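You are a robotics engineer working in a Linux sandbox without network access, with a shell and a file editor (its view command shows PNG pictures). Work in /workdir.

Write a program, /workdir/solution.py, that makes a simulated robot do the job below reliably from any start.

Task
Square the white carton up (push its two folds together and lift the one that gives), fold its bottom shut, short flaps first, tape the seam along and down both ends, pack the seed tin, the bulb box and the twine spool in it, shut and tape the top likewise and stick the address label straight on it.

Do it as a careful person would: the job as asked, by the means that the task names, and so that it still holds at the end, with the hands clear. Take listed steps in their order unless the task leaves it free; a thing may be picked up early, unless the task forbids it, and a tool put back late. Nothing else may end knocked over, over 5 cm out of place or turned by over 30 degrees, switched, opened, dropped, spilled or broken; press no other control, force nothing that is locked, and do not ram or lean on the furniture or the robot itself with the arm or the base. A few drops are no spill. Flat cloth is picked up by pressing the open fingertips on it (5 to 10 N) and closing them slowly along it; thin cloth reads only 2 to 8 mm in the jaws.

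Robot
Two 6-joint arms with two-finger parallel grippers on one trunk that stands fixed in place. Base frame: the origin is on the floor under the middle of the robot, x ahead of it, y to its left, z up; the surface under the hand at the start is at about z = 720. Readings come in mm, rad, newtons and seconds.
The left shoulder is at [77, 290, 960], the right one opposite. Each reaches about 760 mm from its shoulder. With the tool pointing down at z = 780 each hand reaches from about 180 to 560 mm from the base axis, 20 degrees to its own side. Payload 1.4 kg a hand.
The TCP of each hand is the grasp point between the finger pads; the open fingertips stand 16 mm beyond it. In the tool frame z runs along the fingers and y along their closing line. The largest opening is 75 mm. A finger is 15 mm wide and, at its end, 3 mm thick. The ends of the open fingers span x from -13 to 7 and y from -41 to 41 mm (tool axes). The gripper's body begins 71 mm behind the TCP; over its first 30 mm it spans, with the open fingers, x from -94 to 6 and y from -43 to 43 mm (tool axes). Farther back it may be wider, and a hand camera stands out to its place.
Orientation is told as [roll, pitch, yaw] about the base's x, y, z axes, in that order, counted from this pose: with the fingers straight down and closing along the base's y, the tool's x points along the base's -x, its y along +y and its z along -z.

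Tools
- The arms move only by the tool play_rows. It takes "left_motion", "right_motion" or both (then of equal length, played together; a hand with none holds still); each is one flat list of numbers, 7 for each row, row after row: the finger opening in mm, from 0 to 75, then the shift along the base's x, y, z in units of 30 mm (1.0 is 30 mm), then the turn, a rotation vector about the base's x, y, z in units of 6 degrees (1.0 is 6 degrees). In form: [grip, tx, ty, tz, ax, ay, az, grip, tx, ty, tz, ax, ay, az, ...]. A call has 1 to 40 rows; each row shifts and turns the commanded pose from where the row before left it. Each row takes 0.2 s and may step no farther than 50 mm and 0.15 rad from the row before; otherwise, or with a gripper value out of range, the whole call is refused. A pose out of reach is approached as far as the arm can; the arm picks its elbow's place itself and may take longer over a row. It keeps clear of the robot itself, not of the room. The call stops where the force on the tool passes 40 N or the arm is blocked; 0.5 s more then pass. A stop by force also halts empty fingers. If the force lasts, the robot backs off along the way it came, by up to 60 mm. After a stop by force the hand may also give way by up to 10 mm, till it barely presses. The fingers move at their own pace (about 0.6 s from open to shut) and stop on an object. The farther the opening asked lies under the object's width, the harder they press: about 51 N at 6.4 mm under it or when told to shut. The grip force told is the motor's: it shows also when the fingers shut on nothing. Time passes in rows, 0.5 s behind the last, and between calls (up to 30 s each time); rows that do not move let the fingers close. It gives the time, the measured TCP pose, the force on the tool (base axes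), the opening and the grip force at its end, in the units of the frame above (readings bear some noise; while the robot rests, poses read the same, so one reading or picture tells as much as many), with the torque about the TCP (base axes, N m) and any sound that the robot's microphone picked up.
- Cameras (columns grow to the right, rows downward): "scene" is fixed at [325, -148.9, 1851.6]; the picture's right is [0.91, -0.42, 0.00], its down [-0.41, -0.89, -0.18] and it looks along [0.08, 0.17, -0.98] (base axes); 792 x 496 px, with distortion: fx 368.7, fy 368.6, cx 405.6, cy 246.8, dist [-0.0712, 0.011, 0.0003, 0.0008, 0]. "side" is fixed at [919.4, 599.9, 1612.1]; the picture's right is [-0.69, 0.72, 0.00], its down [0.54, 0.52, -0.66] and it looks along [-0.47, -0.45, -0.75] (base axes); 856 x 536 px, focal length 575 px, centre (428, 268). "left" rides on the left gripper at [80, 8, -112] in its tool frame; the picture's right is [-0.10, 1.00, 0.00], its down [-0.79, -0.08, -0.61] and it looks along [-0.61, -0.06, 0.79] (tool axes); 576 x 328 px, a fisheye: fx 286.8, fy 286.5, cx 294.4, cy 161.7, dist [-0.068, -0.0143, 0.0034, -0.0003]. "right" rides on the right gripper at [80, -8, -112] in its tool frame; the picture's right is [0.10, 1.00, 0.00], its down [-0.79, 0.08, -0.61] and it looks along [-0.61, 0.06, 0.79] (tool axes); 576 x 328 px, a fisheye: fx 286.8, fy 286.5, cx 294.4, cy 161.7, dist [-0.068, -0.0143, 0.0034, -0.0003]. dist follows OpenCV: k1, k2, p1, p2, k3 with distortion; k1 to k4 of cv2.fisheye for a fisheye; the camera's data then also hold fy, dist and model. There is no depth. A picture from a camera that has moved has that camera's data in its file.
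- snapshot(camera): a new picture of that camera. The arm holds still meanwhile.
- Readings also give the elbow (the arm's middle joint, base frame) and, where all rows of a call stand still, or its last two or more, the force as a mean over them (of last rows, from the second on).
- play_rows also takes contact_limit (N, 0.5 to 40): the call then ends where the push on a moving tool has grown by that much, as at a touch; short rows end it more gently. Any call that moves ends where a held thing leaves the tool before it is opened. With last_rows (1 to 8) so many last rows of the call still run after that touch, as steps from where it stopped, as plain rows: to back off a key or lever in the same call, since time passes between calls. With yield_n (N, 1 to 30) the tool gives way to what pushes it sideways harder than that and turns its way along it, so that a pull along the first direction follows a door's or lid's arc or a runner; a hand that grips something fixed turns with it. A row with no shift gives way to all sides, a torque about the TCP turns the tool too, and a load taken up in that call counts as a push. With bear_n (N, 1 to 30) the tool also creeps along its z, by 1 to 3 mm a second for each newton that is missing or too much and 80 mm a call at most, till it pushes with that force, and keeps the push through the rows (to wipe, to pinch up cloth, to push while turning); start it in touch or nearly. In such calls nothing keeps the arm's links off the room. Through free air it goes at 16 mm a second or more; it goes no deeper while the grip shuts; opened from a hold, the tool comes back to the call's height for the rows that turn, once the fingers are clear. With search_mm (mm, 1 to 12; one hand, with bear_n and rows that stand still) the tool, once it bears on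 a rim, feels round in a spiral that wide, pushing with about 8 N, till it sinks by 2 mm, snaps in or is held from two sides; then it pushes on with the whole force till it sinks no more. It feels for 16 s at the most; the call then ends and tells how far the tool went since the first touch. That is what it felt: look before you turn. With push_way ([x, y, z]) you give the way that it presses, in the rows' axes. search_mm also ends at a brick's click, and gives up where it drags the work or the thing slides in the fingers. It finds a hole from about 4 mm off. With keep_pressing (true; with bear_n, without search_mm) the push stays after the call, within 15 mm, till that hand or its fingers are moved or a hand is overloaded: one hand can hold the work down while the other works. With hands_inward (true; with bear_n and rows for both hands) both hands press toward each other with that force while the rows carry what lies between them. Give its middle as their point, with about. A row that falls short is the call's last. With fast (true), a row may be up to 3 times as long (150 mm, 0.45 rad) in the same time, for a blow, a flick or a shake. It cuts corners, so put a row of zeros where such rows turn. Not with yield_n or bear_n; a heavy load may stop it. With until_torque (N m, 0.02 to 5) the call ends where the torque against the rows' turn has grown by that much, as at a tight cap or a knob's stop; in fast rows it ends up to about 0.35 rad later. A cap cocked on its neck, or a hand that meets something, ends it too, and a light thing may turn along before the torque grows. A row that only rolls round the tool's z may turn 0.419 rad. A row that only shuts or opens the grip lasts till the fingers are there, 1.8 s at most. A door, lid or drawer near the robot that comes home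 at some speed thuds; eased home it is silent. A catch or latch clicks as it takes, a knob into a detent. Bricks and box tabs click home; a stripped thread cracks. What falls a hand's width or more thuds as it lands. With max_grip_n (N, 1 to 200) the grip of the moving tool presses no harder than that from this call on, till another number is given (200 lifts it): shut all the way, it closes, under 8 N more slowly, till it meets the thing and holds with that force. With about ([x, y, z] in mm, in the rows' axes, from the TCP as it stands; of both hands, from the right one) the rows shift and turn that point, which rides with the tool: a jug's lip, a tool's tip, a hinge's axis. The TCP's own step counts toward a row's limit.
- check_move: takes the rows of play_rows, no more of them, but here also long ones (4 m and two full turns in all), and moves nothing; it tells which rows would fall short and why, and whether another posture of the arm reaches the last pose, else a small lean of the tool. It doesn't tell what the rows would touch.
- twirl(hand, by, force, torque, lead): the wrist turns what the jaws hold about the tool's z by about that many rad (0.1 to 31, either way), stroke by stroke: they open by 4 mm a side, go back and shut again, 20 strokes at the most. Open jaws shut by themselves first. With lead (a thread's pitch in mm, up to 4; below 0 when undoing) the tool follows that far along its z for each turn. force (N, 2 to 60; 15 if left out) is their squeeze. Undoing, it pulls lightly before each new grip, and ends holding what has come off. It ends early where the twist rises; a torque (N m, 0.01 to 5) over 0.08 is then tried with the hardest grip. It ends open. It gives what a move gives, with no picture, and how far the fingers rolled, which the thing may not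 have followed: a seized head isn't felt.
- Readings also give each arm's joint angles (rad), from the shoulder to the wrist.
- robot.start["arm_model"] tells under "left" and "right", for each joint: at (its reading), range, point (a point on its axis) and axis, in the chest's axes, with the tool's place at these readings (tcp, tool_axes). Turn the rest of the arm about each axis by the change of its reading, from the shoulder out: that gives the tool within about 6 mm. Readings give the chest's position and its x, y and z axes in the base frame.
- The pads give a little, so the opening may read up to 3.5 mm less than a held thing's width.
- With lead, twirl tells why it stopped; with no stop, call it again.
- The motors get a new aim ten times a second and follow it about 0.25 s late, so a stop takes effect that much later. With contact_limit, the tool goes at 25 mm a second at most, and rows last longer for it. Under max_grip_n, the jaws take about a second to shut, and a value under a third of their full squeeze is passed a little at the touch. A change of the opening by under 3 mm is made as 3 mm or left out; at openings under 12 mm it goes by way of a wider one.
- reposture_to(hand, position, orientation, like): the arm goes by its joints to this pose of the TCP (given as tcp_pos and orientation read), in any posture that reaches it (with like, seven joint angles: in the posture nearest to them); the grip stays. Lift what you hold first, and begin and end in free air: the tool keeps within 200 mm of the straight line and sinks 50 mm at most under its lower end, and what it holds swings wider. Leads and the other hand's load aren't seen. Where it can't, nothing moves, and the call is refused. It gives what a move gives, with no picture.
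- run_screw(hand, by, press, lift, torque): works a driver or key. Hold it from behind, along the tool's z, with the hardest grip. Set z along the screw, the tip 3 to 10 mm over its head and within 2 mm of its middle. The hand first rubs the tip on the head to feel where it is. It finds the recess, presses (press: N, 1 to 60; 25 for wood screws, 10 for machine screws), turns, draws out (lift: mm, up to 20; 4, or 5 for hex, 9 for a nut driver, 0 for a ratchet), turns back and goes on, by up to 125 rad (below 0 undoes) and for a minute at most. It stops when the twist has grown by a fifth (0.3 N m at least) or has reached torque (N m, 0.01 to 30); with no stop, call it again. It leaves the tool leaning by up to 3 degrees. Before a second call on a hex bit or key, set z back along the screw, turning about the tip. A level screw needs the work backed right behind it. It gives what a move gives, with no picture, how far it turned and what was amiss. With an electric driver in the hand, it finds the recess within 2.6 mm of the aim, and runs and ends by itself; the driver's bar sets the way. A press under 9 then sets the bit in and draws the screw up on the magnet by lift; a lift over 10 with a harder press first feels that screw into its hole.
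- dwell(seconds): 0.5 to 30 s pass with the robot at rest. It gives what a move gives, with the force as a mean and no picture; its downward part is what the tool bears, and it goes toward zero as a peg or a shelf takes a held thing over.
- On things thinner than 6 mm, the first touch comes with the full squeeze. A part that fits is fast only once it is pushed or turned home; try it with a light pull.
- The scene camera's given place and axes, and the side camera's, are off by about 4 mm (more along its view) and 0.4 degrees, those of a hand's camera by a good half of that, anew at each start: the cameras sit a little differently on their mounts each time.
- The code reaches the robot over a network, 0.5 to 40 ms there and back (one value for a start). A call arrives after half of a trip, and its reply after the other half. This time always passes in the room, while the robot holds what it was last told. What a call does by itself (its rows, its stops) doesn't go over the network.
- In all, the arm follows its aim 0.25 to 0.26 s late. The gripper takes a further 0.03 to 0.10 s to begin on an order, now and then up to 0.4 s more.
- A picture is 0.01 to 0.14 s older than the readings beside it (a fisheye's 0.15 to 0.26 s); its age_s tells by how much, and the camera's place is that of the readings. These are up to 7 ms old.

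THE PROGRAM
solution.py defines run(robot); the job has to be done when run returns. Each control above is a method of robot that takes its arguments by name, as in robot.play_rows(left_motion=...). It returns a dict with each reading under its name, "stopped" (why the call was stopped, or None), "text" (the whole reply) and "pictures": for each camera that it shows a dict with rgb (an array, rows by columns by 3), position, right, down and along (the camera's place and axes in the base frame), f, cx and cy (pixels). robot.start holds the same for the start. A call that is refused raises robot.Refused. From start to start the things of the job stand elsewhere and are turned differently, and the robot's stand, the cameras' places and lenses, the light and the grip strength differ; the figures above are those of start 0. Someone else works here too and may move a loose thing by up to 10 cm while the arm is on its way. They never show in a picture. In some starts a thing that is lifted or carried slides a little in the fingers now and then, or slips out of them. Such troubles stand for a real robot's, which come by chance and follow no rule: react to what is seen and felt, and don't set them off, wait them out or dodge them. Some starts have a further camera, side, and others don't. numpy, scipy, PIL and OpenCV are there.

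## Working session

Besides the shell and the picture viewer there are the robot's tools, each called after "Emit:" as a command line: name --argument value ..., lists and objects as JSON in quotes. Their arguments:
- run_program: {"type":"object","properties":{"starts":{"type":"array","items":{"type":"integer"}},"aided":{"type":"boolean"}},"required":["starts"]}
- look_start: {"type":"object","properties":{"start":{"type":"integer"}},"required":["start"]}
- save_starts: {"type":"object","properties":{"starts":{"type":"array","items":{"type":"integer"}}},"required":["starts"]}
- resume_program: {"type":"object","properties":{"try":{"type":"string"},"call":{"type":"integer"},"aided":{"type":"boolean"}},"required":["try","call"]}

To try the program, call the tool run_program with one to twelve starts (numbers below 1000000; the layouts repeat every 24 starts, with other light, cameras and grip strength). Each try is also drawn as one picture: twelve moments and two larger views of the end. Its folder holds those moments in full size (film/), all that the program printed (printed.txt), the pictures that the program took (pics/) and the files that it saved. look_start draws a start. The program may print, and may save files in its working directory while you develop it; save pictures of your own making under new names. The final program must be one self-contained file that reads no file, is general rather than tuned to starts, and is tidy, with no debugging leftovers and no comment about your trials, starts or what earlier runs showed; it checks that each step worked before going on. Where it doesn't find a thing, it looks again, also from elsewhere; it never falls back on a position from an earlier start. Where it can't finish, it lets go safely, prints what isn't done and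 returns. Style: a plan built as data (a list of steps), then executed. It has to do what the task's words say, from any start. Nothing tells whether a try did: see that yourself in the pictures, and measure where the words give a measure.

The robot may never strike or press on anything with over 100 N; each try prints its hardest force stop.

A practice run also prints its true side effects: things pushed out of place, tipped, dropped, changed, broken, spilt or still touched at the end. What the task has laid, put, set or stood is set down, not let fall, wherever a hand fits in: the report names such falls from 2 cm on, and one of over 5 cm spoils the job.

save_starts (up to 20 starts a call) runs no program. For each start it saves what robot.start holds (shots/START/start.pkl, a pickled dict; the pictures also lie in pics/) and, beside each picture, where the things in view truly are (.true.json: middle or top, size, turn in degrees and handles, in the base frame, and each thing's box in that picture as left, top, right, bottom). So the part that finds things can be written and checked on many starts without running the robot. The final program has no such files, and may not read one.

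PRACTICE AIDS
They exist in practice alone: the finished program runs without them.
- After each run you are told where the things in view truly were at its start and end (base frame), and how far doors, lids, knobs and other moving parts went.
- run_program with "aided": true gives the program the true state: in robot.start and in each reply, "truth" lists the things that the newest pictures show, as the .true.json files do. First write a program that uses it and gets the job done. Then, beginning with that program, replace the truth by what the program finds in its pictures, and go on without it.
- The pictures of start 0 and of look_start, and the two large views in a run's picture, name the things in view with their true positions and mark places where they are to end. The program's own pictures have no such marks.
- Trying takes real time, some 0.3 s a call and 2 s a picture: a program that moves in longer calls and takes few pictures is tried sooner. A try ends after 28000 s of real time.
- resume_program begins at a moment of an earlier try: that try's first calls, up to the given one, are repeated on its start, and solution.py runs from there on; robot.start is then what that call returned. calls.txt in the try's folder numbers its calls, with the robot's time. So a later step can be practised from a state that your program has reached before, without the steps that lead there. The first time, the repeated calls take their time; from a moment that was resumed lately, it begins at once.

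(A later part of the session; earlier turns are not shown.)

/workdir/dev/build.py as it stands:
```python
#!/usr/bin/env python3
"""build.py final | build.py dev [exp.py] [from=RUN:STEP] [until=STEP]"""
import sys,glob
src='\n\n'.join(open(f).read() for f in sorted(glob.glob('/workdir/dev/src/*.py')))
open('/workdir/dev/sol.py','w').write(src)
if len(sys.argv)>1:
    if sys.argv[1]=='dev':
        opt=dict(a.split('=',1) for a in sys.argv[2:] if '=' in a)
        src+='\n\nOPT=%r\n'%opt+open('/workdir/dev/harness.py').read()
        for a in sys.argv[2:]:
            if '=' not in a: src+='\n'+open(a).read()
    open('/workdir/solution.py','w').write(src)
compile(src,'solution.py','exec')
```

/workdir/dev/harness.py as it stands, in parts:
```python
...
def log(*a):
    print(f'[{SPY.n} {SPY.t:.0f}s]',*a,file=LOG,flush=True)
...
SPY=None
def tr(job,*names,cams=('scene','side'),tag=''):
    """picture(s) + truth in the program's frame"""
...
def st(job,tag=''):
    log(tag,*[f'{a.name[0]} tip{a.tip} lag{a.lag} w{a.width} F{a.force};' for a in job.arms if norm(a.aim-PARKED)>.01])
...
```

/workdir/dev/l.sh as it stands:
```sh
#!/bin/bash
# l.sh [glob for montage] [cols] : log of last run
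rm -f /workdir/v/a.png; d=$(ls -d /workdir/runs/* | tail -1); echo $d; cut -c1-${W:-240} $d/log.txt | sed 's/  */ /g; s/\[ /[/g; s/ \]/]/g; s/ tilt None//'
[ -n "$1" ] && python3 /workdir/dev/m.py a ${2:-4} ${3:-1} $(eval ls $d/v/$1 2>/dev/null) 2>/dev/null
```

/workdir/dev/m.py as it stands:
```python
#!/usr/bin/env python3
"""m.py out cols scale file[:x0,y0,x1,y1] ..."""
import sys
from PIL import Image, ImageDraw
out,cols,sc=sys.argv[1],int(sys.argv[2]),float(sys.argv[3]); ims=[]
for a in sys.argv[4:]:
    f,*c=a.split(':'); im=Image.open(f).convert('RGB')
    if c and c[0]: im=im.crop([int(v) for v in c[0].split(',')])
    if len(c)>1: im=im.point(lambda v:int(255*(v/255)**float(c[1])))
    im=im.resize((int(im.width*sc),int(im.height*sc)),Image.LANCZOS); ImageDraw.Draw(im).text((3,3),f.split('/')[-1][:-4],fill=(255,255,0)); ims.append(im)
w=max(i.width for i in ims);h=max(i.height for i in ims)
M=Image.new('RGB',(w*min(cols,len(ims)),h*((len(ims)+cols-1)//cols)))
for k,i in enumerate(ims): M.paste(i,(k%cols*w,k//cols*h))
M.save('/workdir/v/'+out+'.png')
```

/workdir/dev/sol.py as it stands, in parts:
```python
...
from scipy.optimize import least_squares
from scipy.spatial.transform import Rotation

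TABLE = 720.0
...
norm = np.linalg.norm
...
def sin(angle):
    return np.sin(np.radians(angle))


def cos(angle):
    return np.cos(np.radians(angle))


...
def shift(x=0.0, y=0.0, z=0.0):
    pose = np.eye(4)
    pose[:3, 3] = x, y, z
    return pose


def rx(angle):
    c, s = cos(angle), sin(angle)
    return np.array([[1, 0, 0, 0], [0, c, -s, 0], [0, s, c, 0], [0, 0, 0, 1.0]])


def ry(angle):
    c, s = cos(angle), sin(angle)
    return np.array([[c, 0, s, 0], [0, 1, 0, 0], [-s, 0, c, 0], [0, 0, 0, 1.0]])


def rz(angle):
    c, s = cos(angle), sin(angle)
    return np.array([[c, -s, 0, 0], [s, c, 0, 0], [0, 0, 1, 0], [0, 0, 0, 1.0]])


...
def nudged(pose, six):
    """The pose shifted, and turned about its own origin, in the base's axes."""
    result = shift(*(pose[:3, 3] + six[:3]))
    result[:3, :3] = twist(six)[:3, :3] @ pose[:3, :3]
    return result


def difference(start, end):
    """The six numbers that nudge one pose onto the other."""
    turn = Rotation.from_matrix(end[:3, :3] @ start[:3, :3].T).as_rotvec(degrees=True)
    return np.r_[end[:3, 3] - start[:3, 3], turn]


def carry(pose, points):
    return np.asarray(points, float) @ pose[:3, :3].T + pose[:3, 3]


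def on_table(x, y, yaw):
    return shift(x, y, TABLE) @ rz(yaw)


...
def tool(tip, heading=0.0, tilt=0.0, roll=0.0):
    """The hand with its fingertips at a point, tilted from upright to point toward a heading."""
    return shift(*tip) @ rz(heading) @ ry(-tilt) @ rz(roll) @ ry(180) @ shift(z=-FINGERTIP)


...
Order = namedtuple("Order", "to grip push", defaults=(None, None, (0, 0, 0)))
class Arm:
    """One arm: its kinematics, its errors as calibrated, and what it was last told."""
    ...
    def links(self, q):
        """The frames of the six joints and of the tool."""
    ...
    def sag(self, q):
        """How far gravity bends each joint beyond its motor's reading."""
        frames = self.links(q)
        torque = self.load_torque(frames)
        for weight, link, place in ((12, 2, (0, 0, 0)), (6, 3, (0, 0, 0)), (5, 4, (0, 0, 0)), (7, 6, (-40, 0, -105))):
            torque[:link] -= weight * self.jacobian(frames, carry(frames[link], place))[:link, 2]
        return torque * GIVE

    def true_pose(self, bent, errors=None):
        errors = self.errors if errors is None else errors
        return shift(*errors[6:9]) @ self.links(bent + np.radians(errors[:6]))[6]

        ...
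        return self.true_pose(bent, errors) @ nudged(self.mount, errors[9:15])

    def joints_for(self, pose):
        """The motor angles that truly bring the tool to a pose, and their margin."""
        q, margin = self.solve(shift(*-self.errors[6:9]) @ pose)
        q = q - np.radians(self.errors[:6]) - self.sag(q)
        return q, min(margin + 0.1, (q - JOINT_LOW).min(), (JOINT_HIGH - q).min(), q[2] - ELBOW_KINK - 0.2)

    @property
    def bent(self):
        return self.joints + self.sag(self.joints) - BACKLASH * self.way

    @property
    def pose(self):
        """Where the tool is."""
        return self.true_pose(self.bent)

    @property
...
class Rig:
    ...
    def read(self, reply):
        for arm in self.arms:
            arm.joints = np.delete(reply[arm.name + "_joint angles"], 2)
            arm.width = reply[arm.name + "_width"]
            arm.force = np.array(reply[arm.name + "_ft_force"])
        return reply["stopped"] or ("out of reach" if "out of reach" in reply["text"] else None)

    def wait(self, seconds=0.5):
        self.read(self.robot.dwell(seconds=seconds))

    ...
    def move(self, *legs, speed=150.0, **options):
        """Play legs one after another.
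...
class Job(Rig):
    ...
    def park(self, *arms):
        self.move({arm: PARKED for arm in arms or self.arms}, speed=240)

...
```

View /workdir/v/a.png

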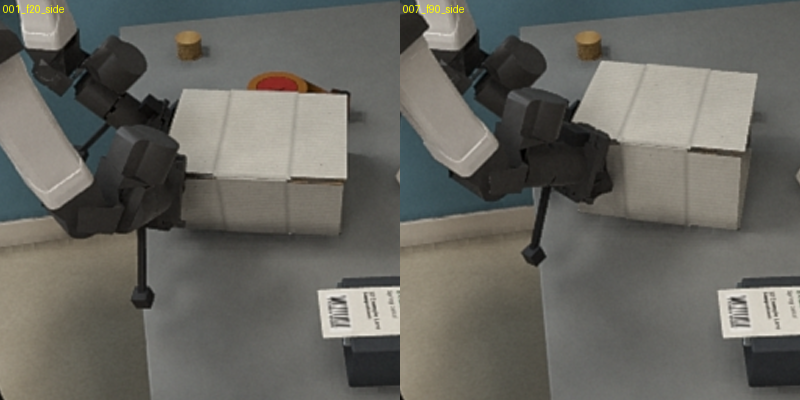

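```bash
cd /workdir && cat > dev/src/15_shapes.py <<'EOF'
# ---------------------------------------------------------------- shapes

Block = namedtuple("Block", "pose half")


def block(pose, xs, ys, zs):
    """The block that spans these ranges in the pose's frame."""
    spans = np.array([xs, ys, zs], float)
    return Block(pose @ shift(*spans.mean(1)), abs(spans[:, 1] - spans[:, 0]) / 2)


def beads(start, end, count):
    """Balls (x, y, z, radius) in a row."""
    return np.linspace(start, end, count)


def moved(pose, balls):
    return np.c_[carry(pose, balls[:, :3]), balls[:, 3]]


def gap(balls, blocks):
    """The least distance between balls and blocks."""
    least = 999.0
    for pose, half in blocks:
        beyond = abs((balls[:, :3] - pose[:3, 3]) @ pose[:3, :3]) - half
        least = min(least, (norm(beyond.clip(0), axis=1) + beyond.max(1).clip(None, 0) - balls[:, 3]).min())
    return least


def apart(balls, others):
    return (cdist(balls[:, :3], others[:, :3]) - balls[:, 3:] - others[:, 3]).min()


def hand_shape(opening):
    """The hand as balls in the tool frame."""
    parts = [beads((-44, 0, -112, 33), (-44, 0, -166, 36), 3), beads((-10, 0, -121, 7), (70, 0, -121, 8), 6),
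             beads((87, -8, -121, 14), (87, 8, -121, 14), 2)]
    parts += [beads((-80, y, z, 15), (-8, y, z, 15), 5) for y in (-30, 0, 30) for z in (-72, -90)]
    for s in (1, -1):
        for edge in ([(3, 14, 2), (3, 4, 3), (3, -8, 3), (1, -22, 5), (-3, -40, 9)],
                     [(-3, 14, 2), (-10, 6, 3), (-21, -9, 3), (-31, -27, 6), (-42, -45, 9), (-65, -58, 8)]):
            parts.append([(x, s * min(opening / 2 + r, 45 - r), z, r) for x, z, r in edge])
    return np.vstack(parts)


# The carton's frame: in its middle, x along its length, z toward the top. Its walls are numbered
# right (+x), front (+y), left, back; its flaps likewise, the four bottom ones first.
LENGTH, WIDTH, HEIGHT, FLAP = 210.0, 150.0, 101.0, 75.0


def carton_panels(pose, corner=90.0, flaps=np.zeros(8)):
    """The walls and flaps as blocks, each with its z outward; the corner angle shears the carton."""
    panels = []
    lean = WIDTH / 2 * np.array([-cos(corner), sin(corner), 0])
    for side, (middle, turn) in enumerate(((X * LENGTH / 2, 90 - corner), (lean, 90),
                                           (-X * LENGTH / 2, 270 - corner), (-lean, 270))):
        half = np.array([LENGTH / 2, HEIGHT / 2, 1.5] if side % 2 else [WIDTH / 2, HEIGHT / 2 - 3.5, 1.5])
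        panels.append(Block(pose @ shift(*middle) @ rz(turn + 90) @ rx(90), half))
    for index, angle in enumerate(flaps):
        wall, half = panels[index % 4]
        hinge = wall @ rz(180 * (index < 4)) @ shift(y=half[1]) @ rx(-angle)
        panels.append(Block(hinge @ shift(y=FLAP / 2 + 0.5), np.array([half[0] - 3, FLAP / 2, 1.5])))
    return panels
EOF
python3 - <<'EOF'
import re
p='/workdir/dev/src/00_head.py'; s=open(p).read()
s=s.replace("from scipy.spatial.transform","from scipy.spatial.distance import cdist\nfrom scipy.spatial.transform"); open(p,'w').write(s)
p='/workdir/dev/src/20_arm.py'; s=open(p).read()
s=s.replace('''    @property
    def bent(self):''','''    def shape(self, q, opening):
        """The forearm, the wrist and the hand as balls."""
        frames = [shift(*self.errors[6:9]) @ frame for frame in self.links(q + np.radians(self.errors[:6]))]
        return np.vstack([moved(frames[2], beads((0, 0, 0, 50), (0, 0, 0, 50), 1)),
                          moved(frames[2], beads((40, 0, 55, 38), (245, 0, 60, 38), 6)),
                          moved(frames[4], beads((0, 0, 0, 35), (0, 0, 60, 33), 2)),
                          moved(self.true_pose(q + self.sag(q)), hand_shape(opening))])

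    @property
    def bent(self):''')
open(p,'w').write(s)
EOF
python3 dev/build.py; cat > dev/ov.py <<'EOF'
import sys,pickle,json,glob; sys.path.insert(0,'/workdir/dev')
from sol import *
from PIL import Image
np.set_printoptions(precision=1,suppress=True,linewidth=200)
def load(f):
    d=json.load(open(f[:-4]+'.json')); d['rgb']=np.array(Image.open(f).convert('RGB')); return d
EOF
ls runs/044_start9/pics | head; ls runs/044_start9; cat runs/044_start9/pics/*side*.json | head -c 600
```

```text
108_side.json
108_side.png
109_scene.json
109_scene.png
110_side.json
110_side.png
114_side.json
114_side.png
116_side.json
116_side.png
calls.pkl
calls.txt
film
film.png
log.txt
pics
printed.txt
solution.py
state5.pkl
state6.pkl
v
{"position": [416.9, -811.7, 1489.0], "right": [0.9783, -0.2072, 0.0], "down": [-0.1396, -0.6589, -0.7391], "along": [0.1532, 0.7231, -0.6736], "f": 470.6, "cx": 428.0, "cy": 268.0, "age_s": 0.071}{"position": [416.9, -811.7, 1489.0], "right": [0.9783, -0.2072, 0.0], "down": [-0.1396, -0.6589, -0.7391], "along": [0.1532, 0.7231, -0.6736], "f": 470.6, "cx": 428.0, "cy": 268.0, "age_s": 0.091}{"position": [416.9, -811.7, 1489.0], "right": [0.9783, -0.2072, 0.0], "down": [-0.1396, -0.6589, -0.7391], "along": [0.1532, 0.7231, -0.6736], "f": 470.6, "cx": 428.0, "cy": 268.0, "age_s": 0.07}{"position
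```

```bash
cd /workdir && cat > dev/e7.py <<'EOF'
def pinch(C,a,p,corner=90,out=0,up=0,grip=None):
    # C: carton frame; hand on the bottom short flap, p = pitch relative to the tube's axis
    return Order(C@rx(90)@shift(-a.side*105)@ry(90-corner)@shift(0,-97,up)@tool((0,0,0),90,90-p)@shift(z=-out),grip)
def stand(j):
    T=tr(j,'white carton','angles'); t=T['white carton']; L,R=j.arms; R.point=16*Z; w=79
    B=SPY.W@shift(*t['centre'][:2],TABLE+1.5)@rz(t['yaw'])
    C0=B@shift(75*cos(w),0,75*sin(w))@rx(-90); C=B@shift(0,0,75)@rx(-90)
    for a in j.arms:
        for out in (0,50):
            q,m=a.joints_for(pinch(C0,a,27,w,out).to); log(m,gap(a.shape(q,40),carton_panels(C0,w)))
    j.move({a:Order(a.joints_for(shift(0,a.side*60,130)@pinch(C0,a,40,w,70).to)[0],40) for a in j.arms},{a:pinch(C0,a,30,w,50) for a in j.arms},{**{a:pinch(C0,a,27,w) for a in j.arms},'speed':50})
    j.move({**{a:Order(None,0) for a in j.arms},'rows':6},max_grip_n=25); st(j,'held'); tr(j,'angles','white carton',tag='held',cams=('side',))
    G=shift(450,0,TABLE+126)@rz(-90)@rx(-179.9)
    def at(u,h=6):
        P=nudged(C,difference(C,G)*u/90); P[2,3]=TABLE+76*cos(u)+127*sin(u)+h; return P
    for a in j.arms: a.load=(0.85,np.array([0,0,100.]))
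    for u in (0,15,30,48):
        j.move({a:pinch(at(u),a,27) for a in j.arms},speed=50); log(u,L.lag,R.lag); tr(j,'angles','white carton',tag='turn',cams=('side',))
    j.move({a:pinch(at(48,0),a,27) for a in j.arms},speed=30)
    for a in j.arms:
        j.move({a:Order(None,25),'rows':3},{a:pinch(at(48,0),a,-20)},speed=100); j.move({a:Order(None,0),'rows':6}); st(j)
    tr(j,'angles','white carton',tag='re',cams=('side',))
    for u in (60,75,90):
        j.move({a:pinch(at(u),a,-20) for a in j.arms},speed=50); log(u,L.lag,R.lag); tr(j,'angles','white carton',tag='turn',cams=('side',))
    for a in j.arms: a.load=(0,np.array([0,0,100.]))
    j.move({a:pinch(at(90,0),a,-20) for a in j.arms},{**{a:Order(None,50) for a in j.arms},'rows':3},speed=30); j.move({a:shift(z=50)@pinch(at(90,0),a,-30).to for a in j.arms}); j.park(); tr(j,'angles','white carton',tag='free')
STEPS=[('x',None)]*5+[('stand',stand)]
EOF
python3 - <<'EOF'
import sys; sys.path.insert(0,'dev')
from sol import *
exec(open('dev/e7.py').read())
w=79;B=on_table(527,94,-92);C0=B@shift(75*cos(w),0,75*sin(w))@rx(-90)
for a in (Arm('left',1),Arm('right',-1)):
    for P in (pinch(C0,a,27,w).to,pinch(C0,a,30,w,50).to,shift(0,a.side*60,130)@pinch(C0,a,40,w,70).to,pinch(shift(450,0,TABLE+126)@rz(-90)@rx(-179.9),a,-20).to):
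        q,m=a.joints_for(P); print(P[:3,3].round(),round(m,2),round(gap(a.shape(q,40),carton_panels(C0,w))),(a.shape(q,40)@[0,0,1,-1]).min().round())
EOF
python3 dev/build.py dev dev/e7.py from=033_start9:5
```

```text
[419. 187. 801.] 0.39 4 763.0
[376. 184. 826.] 0.3 25 796.0
[367. 240. 978.] 0.71 107 961.0
[444. 105. 958.] 0.5 73 942.0
[412. -23. 801.] 0.74 -2 763.0
[369. -26. 826.] 0.65 25 796.0
[360. -90. 978.] 0.87 109 961.0
[ 444. -105.  958.] 0.5 88 942.0
```

```bash
cd /workdir && sed -i 's/out=0,up=0/out=0,up=-8/' dev/e7.py && python3 dev/build.py dev dev/e7.py from=033_start9:5
```

```text
(no output)
```

Emit:
resume_program --try "033_start9" --call 86 --aided true

```text
start 9: the program ran to its end; ended at 177 s after 30 calls; force stops 0; side effects: none; picture: runs/045_start9/film.png
truly, at the start (base frame, mm): white carton middle [463.0, 48.0, 722.0], turned -80.0 degrees; seed tin middle [467.0, -377.0, 734.0], turned -94.0 degrees; white carton inside top [419.0, 40.0, 798.0], turned -80.0 degrees; bulb box middle [556.0, -482.0, 740.0], turned -179.0 degrees; twine spool middle [499.0, 547.0, 740.0], turned 79.0 degrees; address label middle [635.0, -251.0, 795.0], turned -99.0 degrees; red tape gun middle [598.0, 292.0, 749.0], turned 7.0 degrees
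truly, at the end (base frame, mm): white carton middle [368.0, -1.0, 846.0], turned -89.0 degrees; seed tin middle [467.0, -377.0, 734.0], turned -94.0 degrees; white carton inside top [445.0, 0.0, 891.0], turned -89.0 degrees; bulb box middle [556.0, -482.0, 740.0], turned -179.0 degrees; twine spool middle [499.0, 547.0, 740.0], turned 79.0 degrees; address label middle [635.0, -251.0, 795.0], turned -99.0 degrees
truly, parts that move: white carton right bottom flap turns from 90 (shut) to 0 (open) degrees: 0 at the start, -0.5 to 0.9 on the way, 0.5 at the end; white carton left bottom flap turns from 90 (shut) to 0 (open) degrees: 1.3 at the start, 0.4 to 1.7 on the way, 0.8 at the end; white carton front bottom flap turns from 90 (shut) to 0 (open) degrees: -0 at the start, -0 to 0.2 on the way, 0.2 at the end; white carton right wall turns from 90 (shut) to 0 (open) degrees: 77.4 at the start, 77.4 to 91 on the way, 88.5 at the end; white carton back bottom flap turns from 90 (shut) to 0 (open) degrees: 0.4 at the start, 0.4 to 0.4 on the way, 0.4 at the end; white carton left wall turns from 90 (shut) to 0 (open) degrees: 77.4 at the start, 77.4 to 91 on the way, 88.5 at the end; white carton back wall turns from 90 (shut) to 0 (open) degrees: 102.6 at the start, 89 to 102.6 on the way, 91.5 at the end; white carton right top flap turns from 90 (shut) to 0 (open) degrees: -0 at the start, -0 to -0 on the way, -0 at the end
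```

```bash
cd /workdir && dev/l.sh '00[14589]* 01*' 4 .8 | head -50
```

```text
/workdir/runs/045_start9
[86 131s] == step 5 stand
[88 131s] #0 | white carton [526.9 94.2 722.] yaw -92.0 tilt 0 [720.0, 724.0]
[88 131s] 0.44449473653011395 -0.40124639735539613
[88 131s] 0.2915658795636329 26.284503833167484
[88 131s] 0.6995974953983546 3.3897713046468567
[88 131s] 0.5850359972884558 26.194178582645915
[90 143s] held l tip[434.1 193.4 785.5] lag[-0.8 -3.5 1.8] w2.9 F[-2.4 1.2 2.9]; r tip[429. -19.2 788.8] lag[-3.3 -1. -1.7] w2.9 F[-2.2 -2.6 3.];
[91 143s] #1 held bw=101.7 lb=1.6 lw=78.3 rw=78.3 | white carton [537.9 95.2 722.] yaw -93.0 tilt 0 [720.0, 724.0]
[92 144s] 0 [-0.7 -4.1 -1.3] [-4.5 -0.2 -4.5]
[93 144s] #2 turn bw=91.4 lb=1.1 lw=88.6 rw=88.6 | white carton [538.9 96.2 732.] yaw -92.0 tilt 1 [729.0, 734.0]
[94 147s] 15 [-2.2 -3.6 -3.2] [-3.7 0.3 -2.4]
[95 147s] #3 turn bw=89 lb=1.4 lw=91 rw=91 | white carton [505.9 80.2 761.] yaw -93.0 tilt 14 [745.0, 777.0]
[96 149s] 30 [-1.3 -3.1 0.4] [-3.5 1.8 -2.7]
[97 149s] #4 turn bw=90.1 lb=1.5 lw=89.9 rw=89.9 | white carton [472.9 63.2 789.] yaw -92.0 tilt 29 [762.0, 817.0]
[98 150s] 48 [0.1 -2. 0.4] [-2. 1. -3.]
[99 150s] #5 turn bw=90.6 lb=1.7 lw=89.4 rw=89.4 | white carton [435.9 43.3 818.] yaw -92.0 tilt 47 [778.0, 859.0]
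[102 158s] l tip[422.1 154.1 943.5] lag[-5.4 -3.5 -12.4] w2.8 F[4.7 -1.3 0.5]; r tip[414.7 -59.6 933.7] lag[-1.7 0. -1.1] w2.9 F[0.1 1.5 2.8];
[104 164s] l tip[421.6 154.9 942.6] lag[-4.9 -4.3 -11.5] w2.8 F[3.7 -1.5 0.3]; r tip[418.1 -59.9 940.6] lag[-4.9 0.4 -8.1] w2.9 F[2.6 -0.1 0.];
[105 164s] #6 re bw=90.4 lb=0.7 lw=89.6 rb=0.9 rw=89.6 | white carton [434.9 46.3 812.] yaw -90.0 tilt 48 [774.0, 851.0]
[106 166s] 60 [-6. -1.7 -6.] [-3.4 4. -4.1]
[107 166s] #7 turn bw=90.5 lb=1.3 lw=89.5 rb=0.6 rw=89.5 | white carton [410.9 30.3 831.] yaw -91.0 tilt 60 [784.0, 877.0]
[108 167s] 75 [-5. -2.8 -3.4] [-2.9 2.6 -2.2]
[109 167s] #8 turn bw=90.8 ft=2.4 lb=0.9 lw=89.2 rw=89.2 | white carton [385.8 16.3 843.] yaw -90.0 tilt 75 [793.0, 893.0]
[110 169s] 90 [-2.6 -2.5 -2.1] [0.1 2.3 -1.8]
[111 169s] #9 turn bw=90.7 ft=1.5 lb=0.8 lw=89.3 rw=89.3 | white carton [363.8 0.3 848.] yaw -89.0 tilt 91 [798.0, 899.0]
[116 177s] #10 free | white carton [361.8 0.4 846.] yaw -89.0 tilt 90 [796.0, 897.0]
[116 177s] == end 6
```

View /workdir/v/a.png

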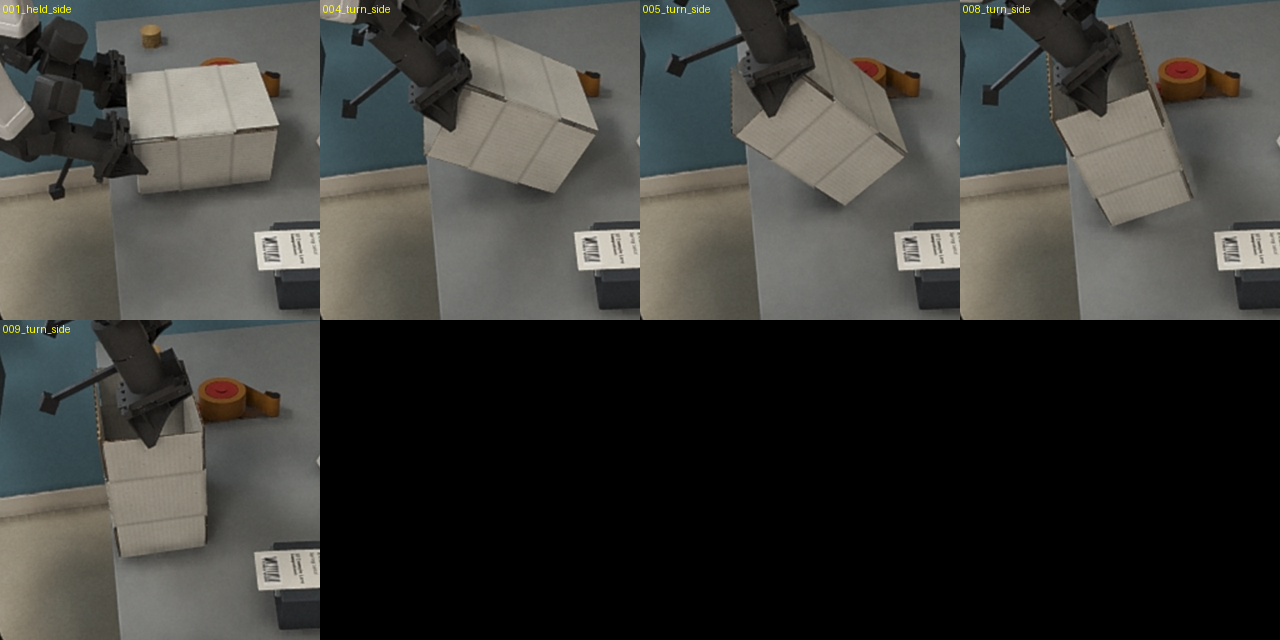

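```bash
cd /workdir
cat > dev/e8.py <<'EOF'
def short(j):
    L,R=j.arms; D=shift(436.8,1.7,TABLE+176.5)@rz(1)
    at=lambda b,r=55:{a:Order(D@shift(0,a.side*(105-r*sin(b)+4*cos(b)),-3.5+r*cos(b)+4*sin(b))@tool((0,0,0),-90*a.side,np.interp(b,[0,90],[50,38])),0) for a in j.arms}
    j.move({a:Order(a.joints_for(shift(z=50)@o.to)[0],0) for a,o in at(-35).items()},at(-20))
    for b in (30,60,90,110,130):
        j.move(*[at(c) for c in np.linspace(-15,b,7)[1:]],speed=60); st(j); tr(j,'angles','white carton',tag=f'f{b}',cams=('side',))
        j.move(*[at(c) for c in np.linspace(b,-15,7)[1:]],speed=80); tr(j,'angles',tag=f'off',cams=('side',))
    j.wait(20); tr(j,'angles',tag=f'off',cams=('side',))
    j.move({a:shift(z=40)@a.goal for a in j.arms}); j.park(); tr(j,'angles','white carton',tag='free')
STEPS=[('x',None)]*6+[('short',short)]
EOF
python3 dev/build.py dev dev/e8.py from=045_start9:6
```

```text
(no output)
```

Emit:
resume_program --try "045_start9" --call 116 --aided true

```text
start 9: the program ran to its end; ended at 245 s after 27 calls; force stops 0; side effects: none; picture: runs/046_start9/film.png
truly, at the start (base frame, mm): white carton middle [463.0, 48.0, 722.0], turned -80.0 degrees; seed tin middle [467.0, -377.0, 734.0], turned -94.0 degrees; white carton inside top [419.0, 40.0, 798.0], turned -80.0 degrees; bulb box middle [556.0, -482.0, 740.0], turned -179.0 degrees; twine spool middle [499.0, 547.0, 740.0], turned 79.0 degrees; address label middle [635.0, -251.0, 795.0], turned -99.0 degrees; red tape gun middle [598.0, 292.0, 749.0], turned 7.0 degrees
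truly, at the end (base frame, mm): white carton middle [367.0, 2.0, 846.0], turned -89.0 degrees; seed tin middle [467.0, -377.0, 734.0], turned -94.0 degrees; white carton inside top [444.0, 3.0, 891.0], turned -89.0 degrees; bulb box middle [556.0, -482.0, 740.0], turned -179.0 degrees; twine spool middle [499.0, 547.0, 740.0], turned 79.0 degrees; address label middle [635.0, -251.0, 795.0], turned -99.0 degrees
truly, parts that move: white carton right bottom flap turns from 90 (shut) to 0 (open) degrees: 0 at the start, -0.5 to 111.1 on the way, 57.1 at the end; white carton left bottom flap turns from 90 (shut) to 0 (open) degrees: 1.3 at the start, 0.4 to 112.7 on the way, 57.9 at the end; white carton front bottom flap turns from 90 (shut) to 0 (open) degrees: -0 at the start, -1.5 to 0.2 on the way, -1.5 at the end; white carton right wall turns from 90 (shut) to 0 (open) degrees: 77.4 at the start, 77.4 to 91 on the way, 87.4 at the end; white carton back bottom flap turns from 90 (shut) to 0 (open) degrees: 0.4 at the start, -1.5 to 0.4 on the way, -1.5 at the end; white carton left wall turns from 90 (shut) to 0 (open) degrees: 77.4 at the start, 77.4 to 91 on the way, 87.4 at the end; white carton back wall turns from 90 (shut) to 0 (open) degrees: 102.6 at the start, 89 to 102.6 on the way, 92.6 at the end; white carton right top flap turns from 90 (shut) to 0 (open) degrees: -0 at the start, -0 to -0 on the way, -0 at the end
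```

```bash
cd /workdir && dev/l.sh '*_f[r19]*' 5 .8 | head -50
```

```text
/workdir/runs/046_start9
[116 177s] == step 6 short
[118 187s] l tip[440.2 101.6 939.2] lag[-4.7 -18.9 3.4] w0.0 F[-3.9 6.2 -0.8]; r tip[441.9 -95.3 941.] lag[-3.8 16. 1.5] w0.0 F[-6.2 -6.1 -0.3];
[119 187s] #0 f30 bw=93.2 ft=1.4 lb=14.3 lw=86.8 rb=14.1 rw=86.8 | white carton [362.8 4.4 846.] yaw -89.0 tilt 90 [796.0, 897.0]
[121 189s] #1 off bw=93.2 ft=1.4 lb=1.4 lw=86.8 rb=1.4 rw=86.8
[122 193s] l tip[440.8 78.8 922.6] lag[-5. -17.7 1.4] w0.0 F[-4.7 6.4 1.7]; r tip[443.8 -73. 926.6] lag[-6.1 15.2 -2.8] w0.0 F[-2.9 -5.2 1.7];
[123 193s] #2 f60 bw=93.4 ft=1.4 lb=45.5 lw=86.6 rb=43.6 rw=86.6 | white carton [362.8 4.4 846.] yaw -89.0 tilt 90 [796.0, 897.0]
[125 195s] #3 off bw=93.9 ft=1.5 lb=20.5 lw=86.1 rb=19.5 rw=86.1
[126 199s] l tip[436.3 57. 908.1] lag[-0.4 -5.3 -11.1] w0.0 F[-1.4 2.8 6.5]; r tip[444.8 -50.9 908.4] lag[-7.3 2.5 -11.5] w0.0 F[-0.2 -3.2 4.8];
[127 199s] #4 f90 bb=-1.5 bw=92.9 fb=-1.5 lb=76 lw=87.1 rb=75.6 rw=87.1 | white carton [363.8 3.3 846.] yaw -89.0 tilt 90 [796.0, 897.0]
[129 203s] #5 off bb=-1.5 bt=1.6 bw=92.9 fb=-1.5 lb=37.7 lw=87.1 rb=37.4 rw=87.1
[130 207s] l tip[440.6 51.4 889.9] lag[-4.6 2.2 -11.9] w0.0 F[0.5 0.5 5.8]; r tip[443.4 -46.7 890.5] lag[-5.8 -3.6 -12.7] w0.0 F[-0.9 -0.8 5.2];
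[131 207s] #6 f110 bb=-1.5 bw=92.5 fb=-1.5 ft=-0.7 lb=97.6 lw=87.5 rb=95.9 rw=87.5 | white carton [366.8 3.3 846.] yaw -89.0 tilt 90 [796.0, 897.0]
[133 210s] #7 off bb=-1.5 bw=92.7 fb=-1.5 ft=2 lb=49.6 lw=87.3 rb=48.5 rw=87.3
[134 214s] l tip[440.5 49.9 873.9] lag[-4.7 12. -13.2] w0.0 F[-0.3 -2.3 4.3]; r tip[444.2 -45.3 874.4] lag[-6.5 -13.4 -13.8] w0.0 F[-1.3 1.9 4.6];
[135 214s] #8 f130 bb=-1.5 bt=3 bw=92.5 fb=-1.5 lb=112.7 lw=87.5 rb=111.1 rw=87.5 | white carton [362.8 3.4 846.] yaw -89.0 tilt 90 [796.0, 897.0]
[137 218s] #9 off bb=-1.5 bt=1.7 bw=92.6 fb=-1.5 lb=57.9 lw=87.4 rb=57.1 rw=87.4
[139 239s] #10 off bb=-1.5 bt=1.7 bw=92.6 fb=-1.5 lb=57.9 lw=87.4 rb=57.1 rw=87.4
[143 245s] #11 free | white carton [360.8 3.4 846.] yaw -89.0 tilt 90 [796.0, 897.0]
[143 245s] == end 7
```

View /workdir/v/a.png

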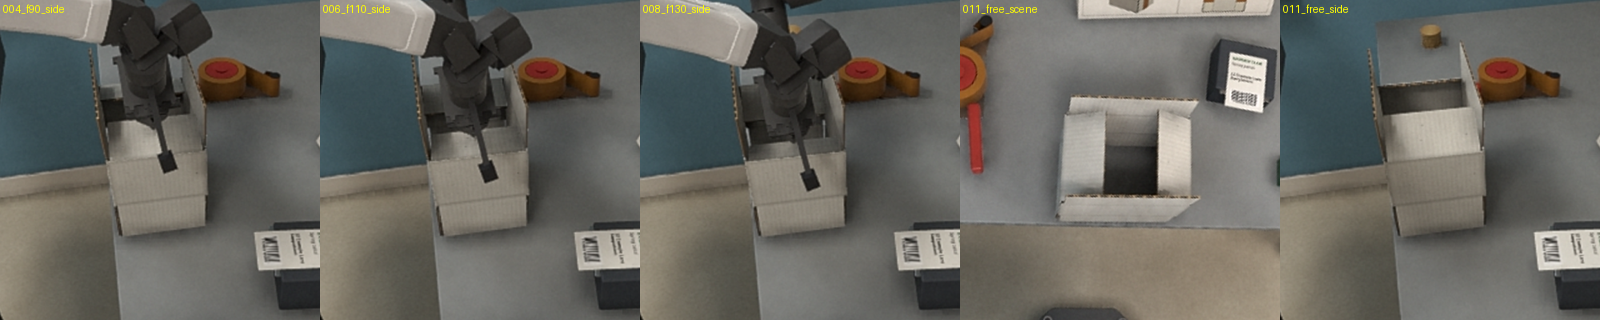

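```bash
cd /workdir; ls dev dev/src; wc -l dev/src/* dev/*.py
```

```text
dev:
build.py
cam.py
e1.py
e2.py
e3.py
e4.py
e5.py
e6.py
e7.py
e8.py
e_loosen.py
fiterr.py
fiterr2.py
fitkp.py
gunsearch.py
harness.py
kin.py
kin0.py
l.sh
lay.py
m.py
ov.py
pnp.py
pnp2.py
probe_calib.py
sol.py
sq_ok.py
src
t1.py
t_flat.py
views.py

dev/src:
00_head.py
10_camera.py
15_shapes.py
20_arm.py
30_flat.py
50_job.py
    94 dev/src/00_head.py
    60 dev/src/10_camera.py
    63 dev/src/15_shapes.py
   258 dev/src/20_arm.py
   126 dev/src/30_flat.py
    43 dev/src/50_job.py
    13 dev/build.py
    32 dev/cam.py
    44 dev/e1.py
    23 dev/e2.py
    32 dev/e3.py
    20 dev/e4.py
    56 dev/e5.py
    10 dev/e6.py
    27 dev/e7.py
    10 dev/e8.py
    25 dev/e_loosen.py
    26 dev/fiterr.py
    27 dev/fiterr2.py
    30 dev/fitkp.py
    19 dev/gunsearch.py
    73 dev/harness.py
    38 dev/kin.py
    18 dev/kin0.py
    22 dev/lay.py
    14 dev/m.py
     6 dev/ov.py
    68 dev/pnp.py
    47 dev/pnp2.py
    88 dev/probe_calib.py
   654 dev/sol.py
    12 dev/sq_ok.py
    10 dev/t1.py
     9 dev/t_flat.py
    29 dev/views.py
  2126 total
```

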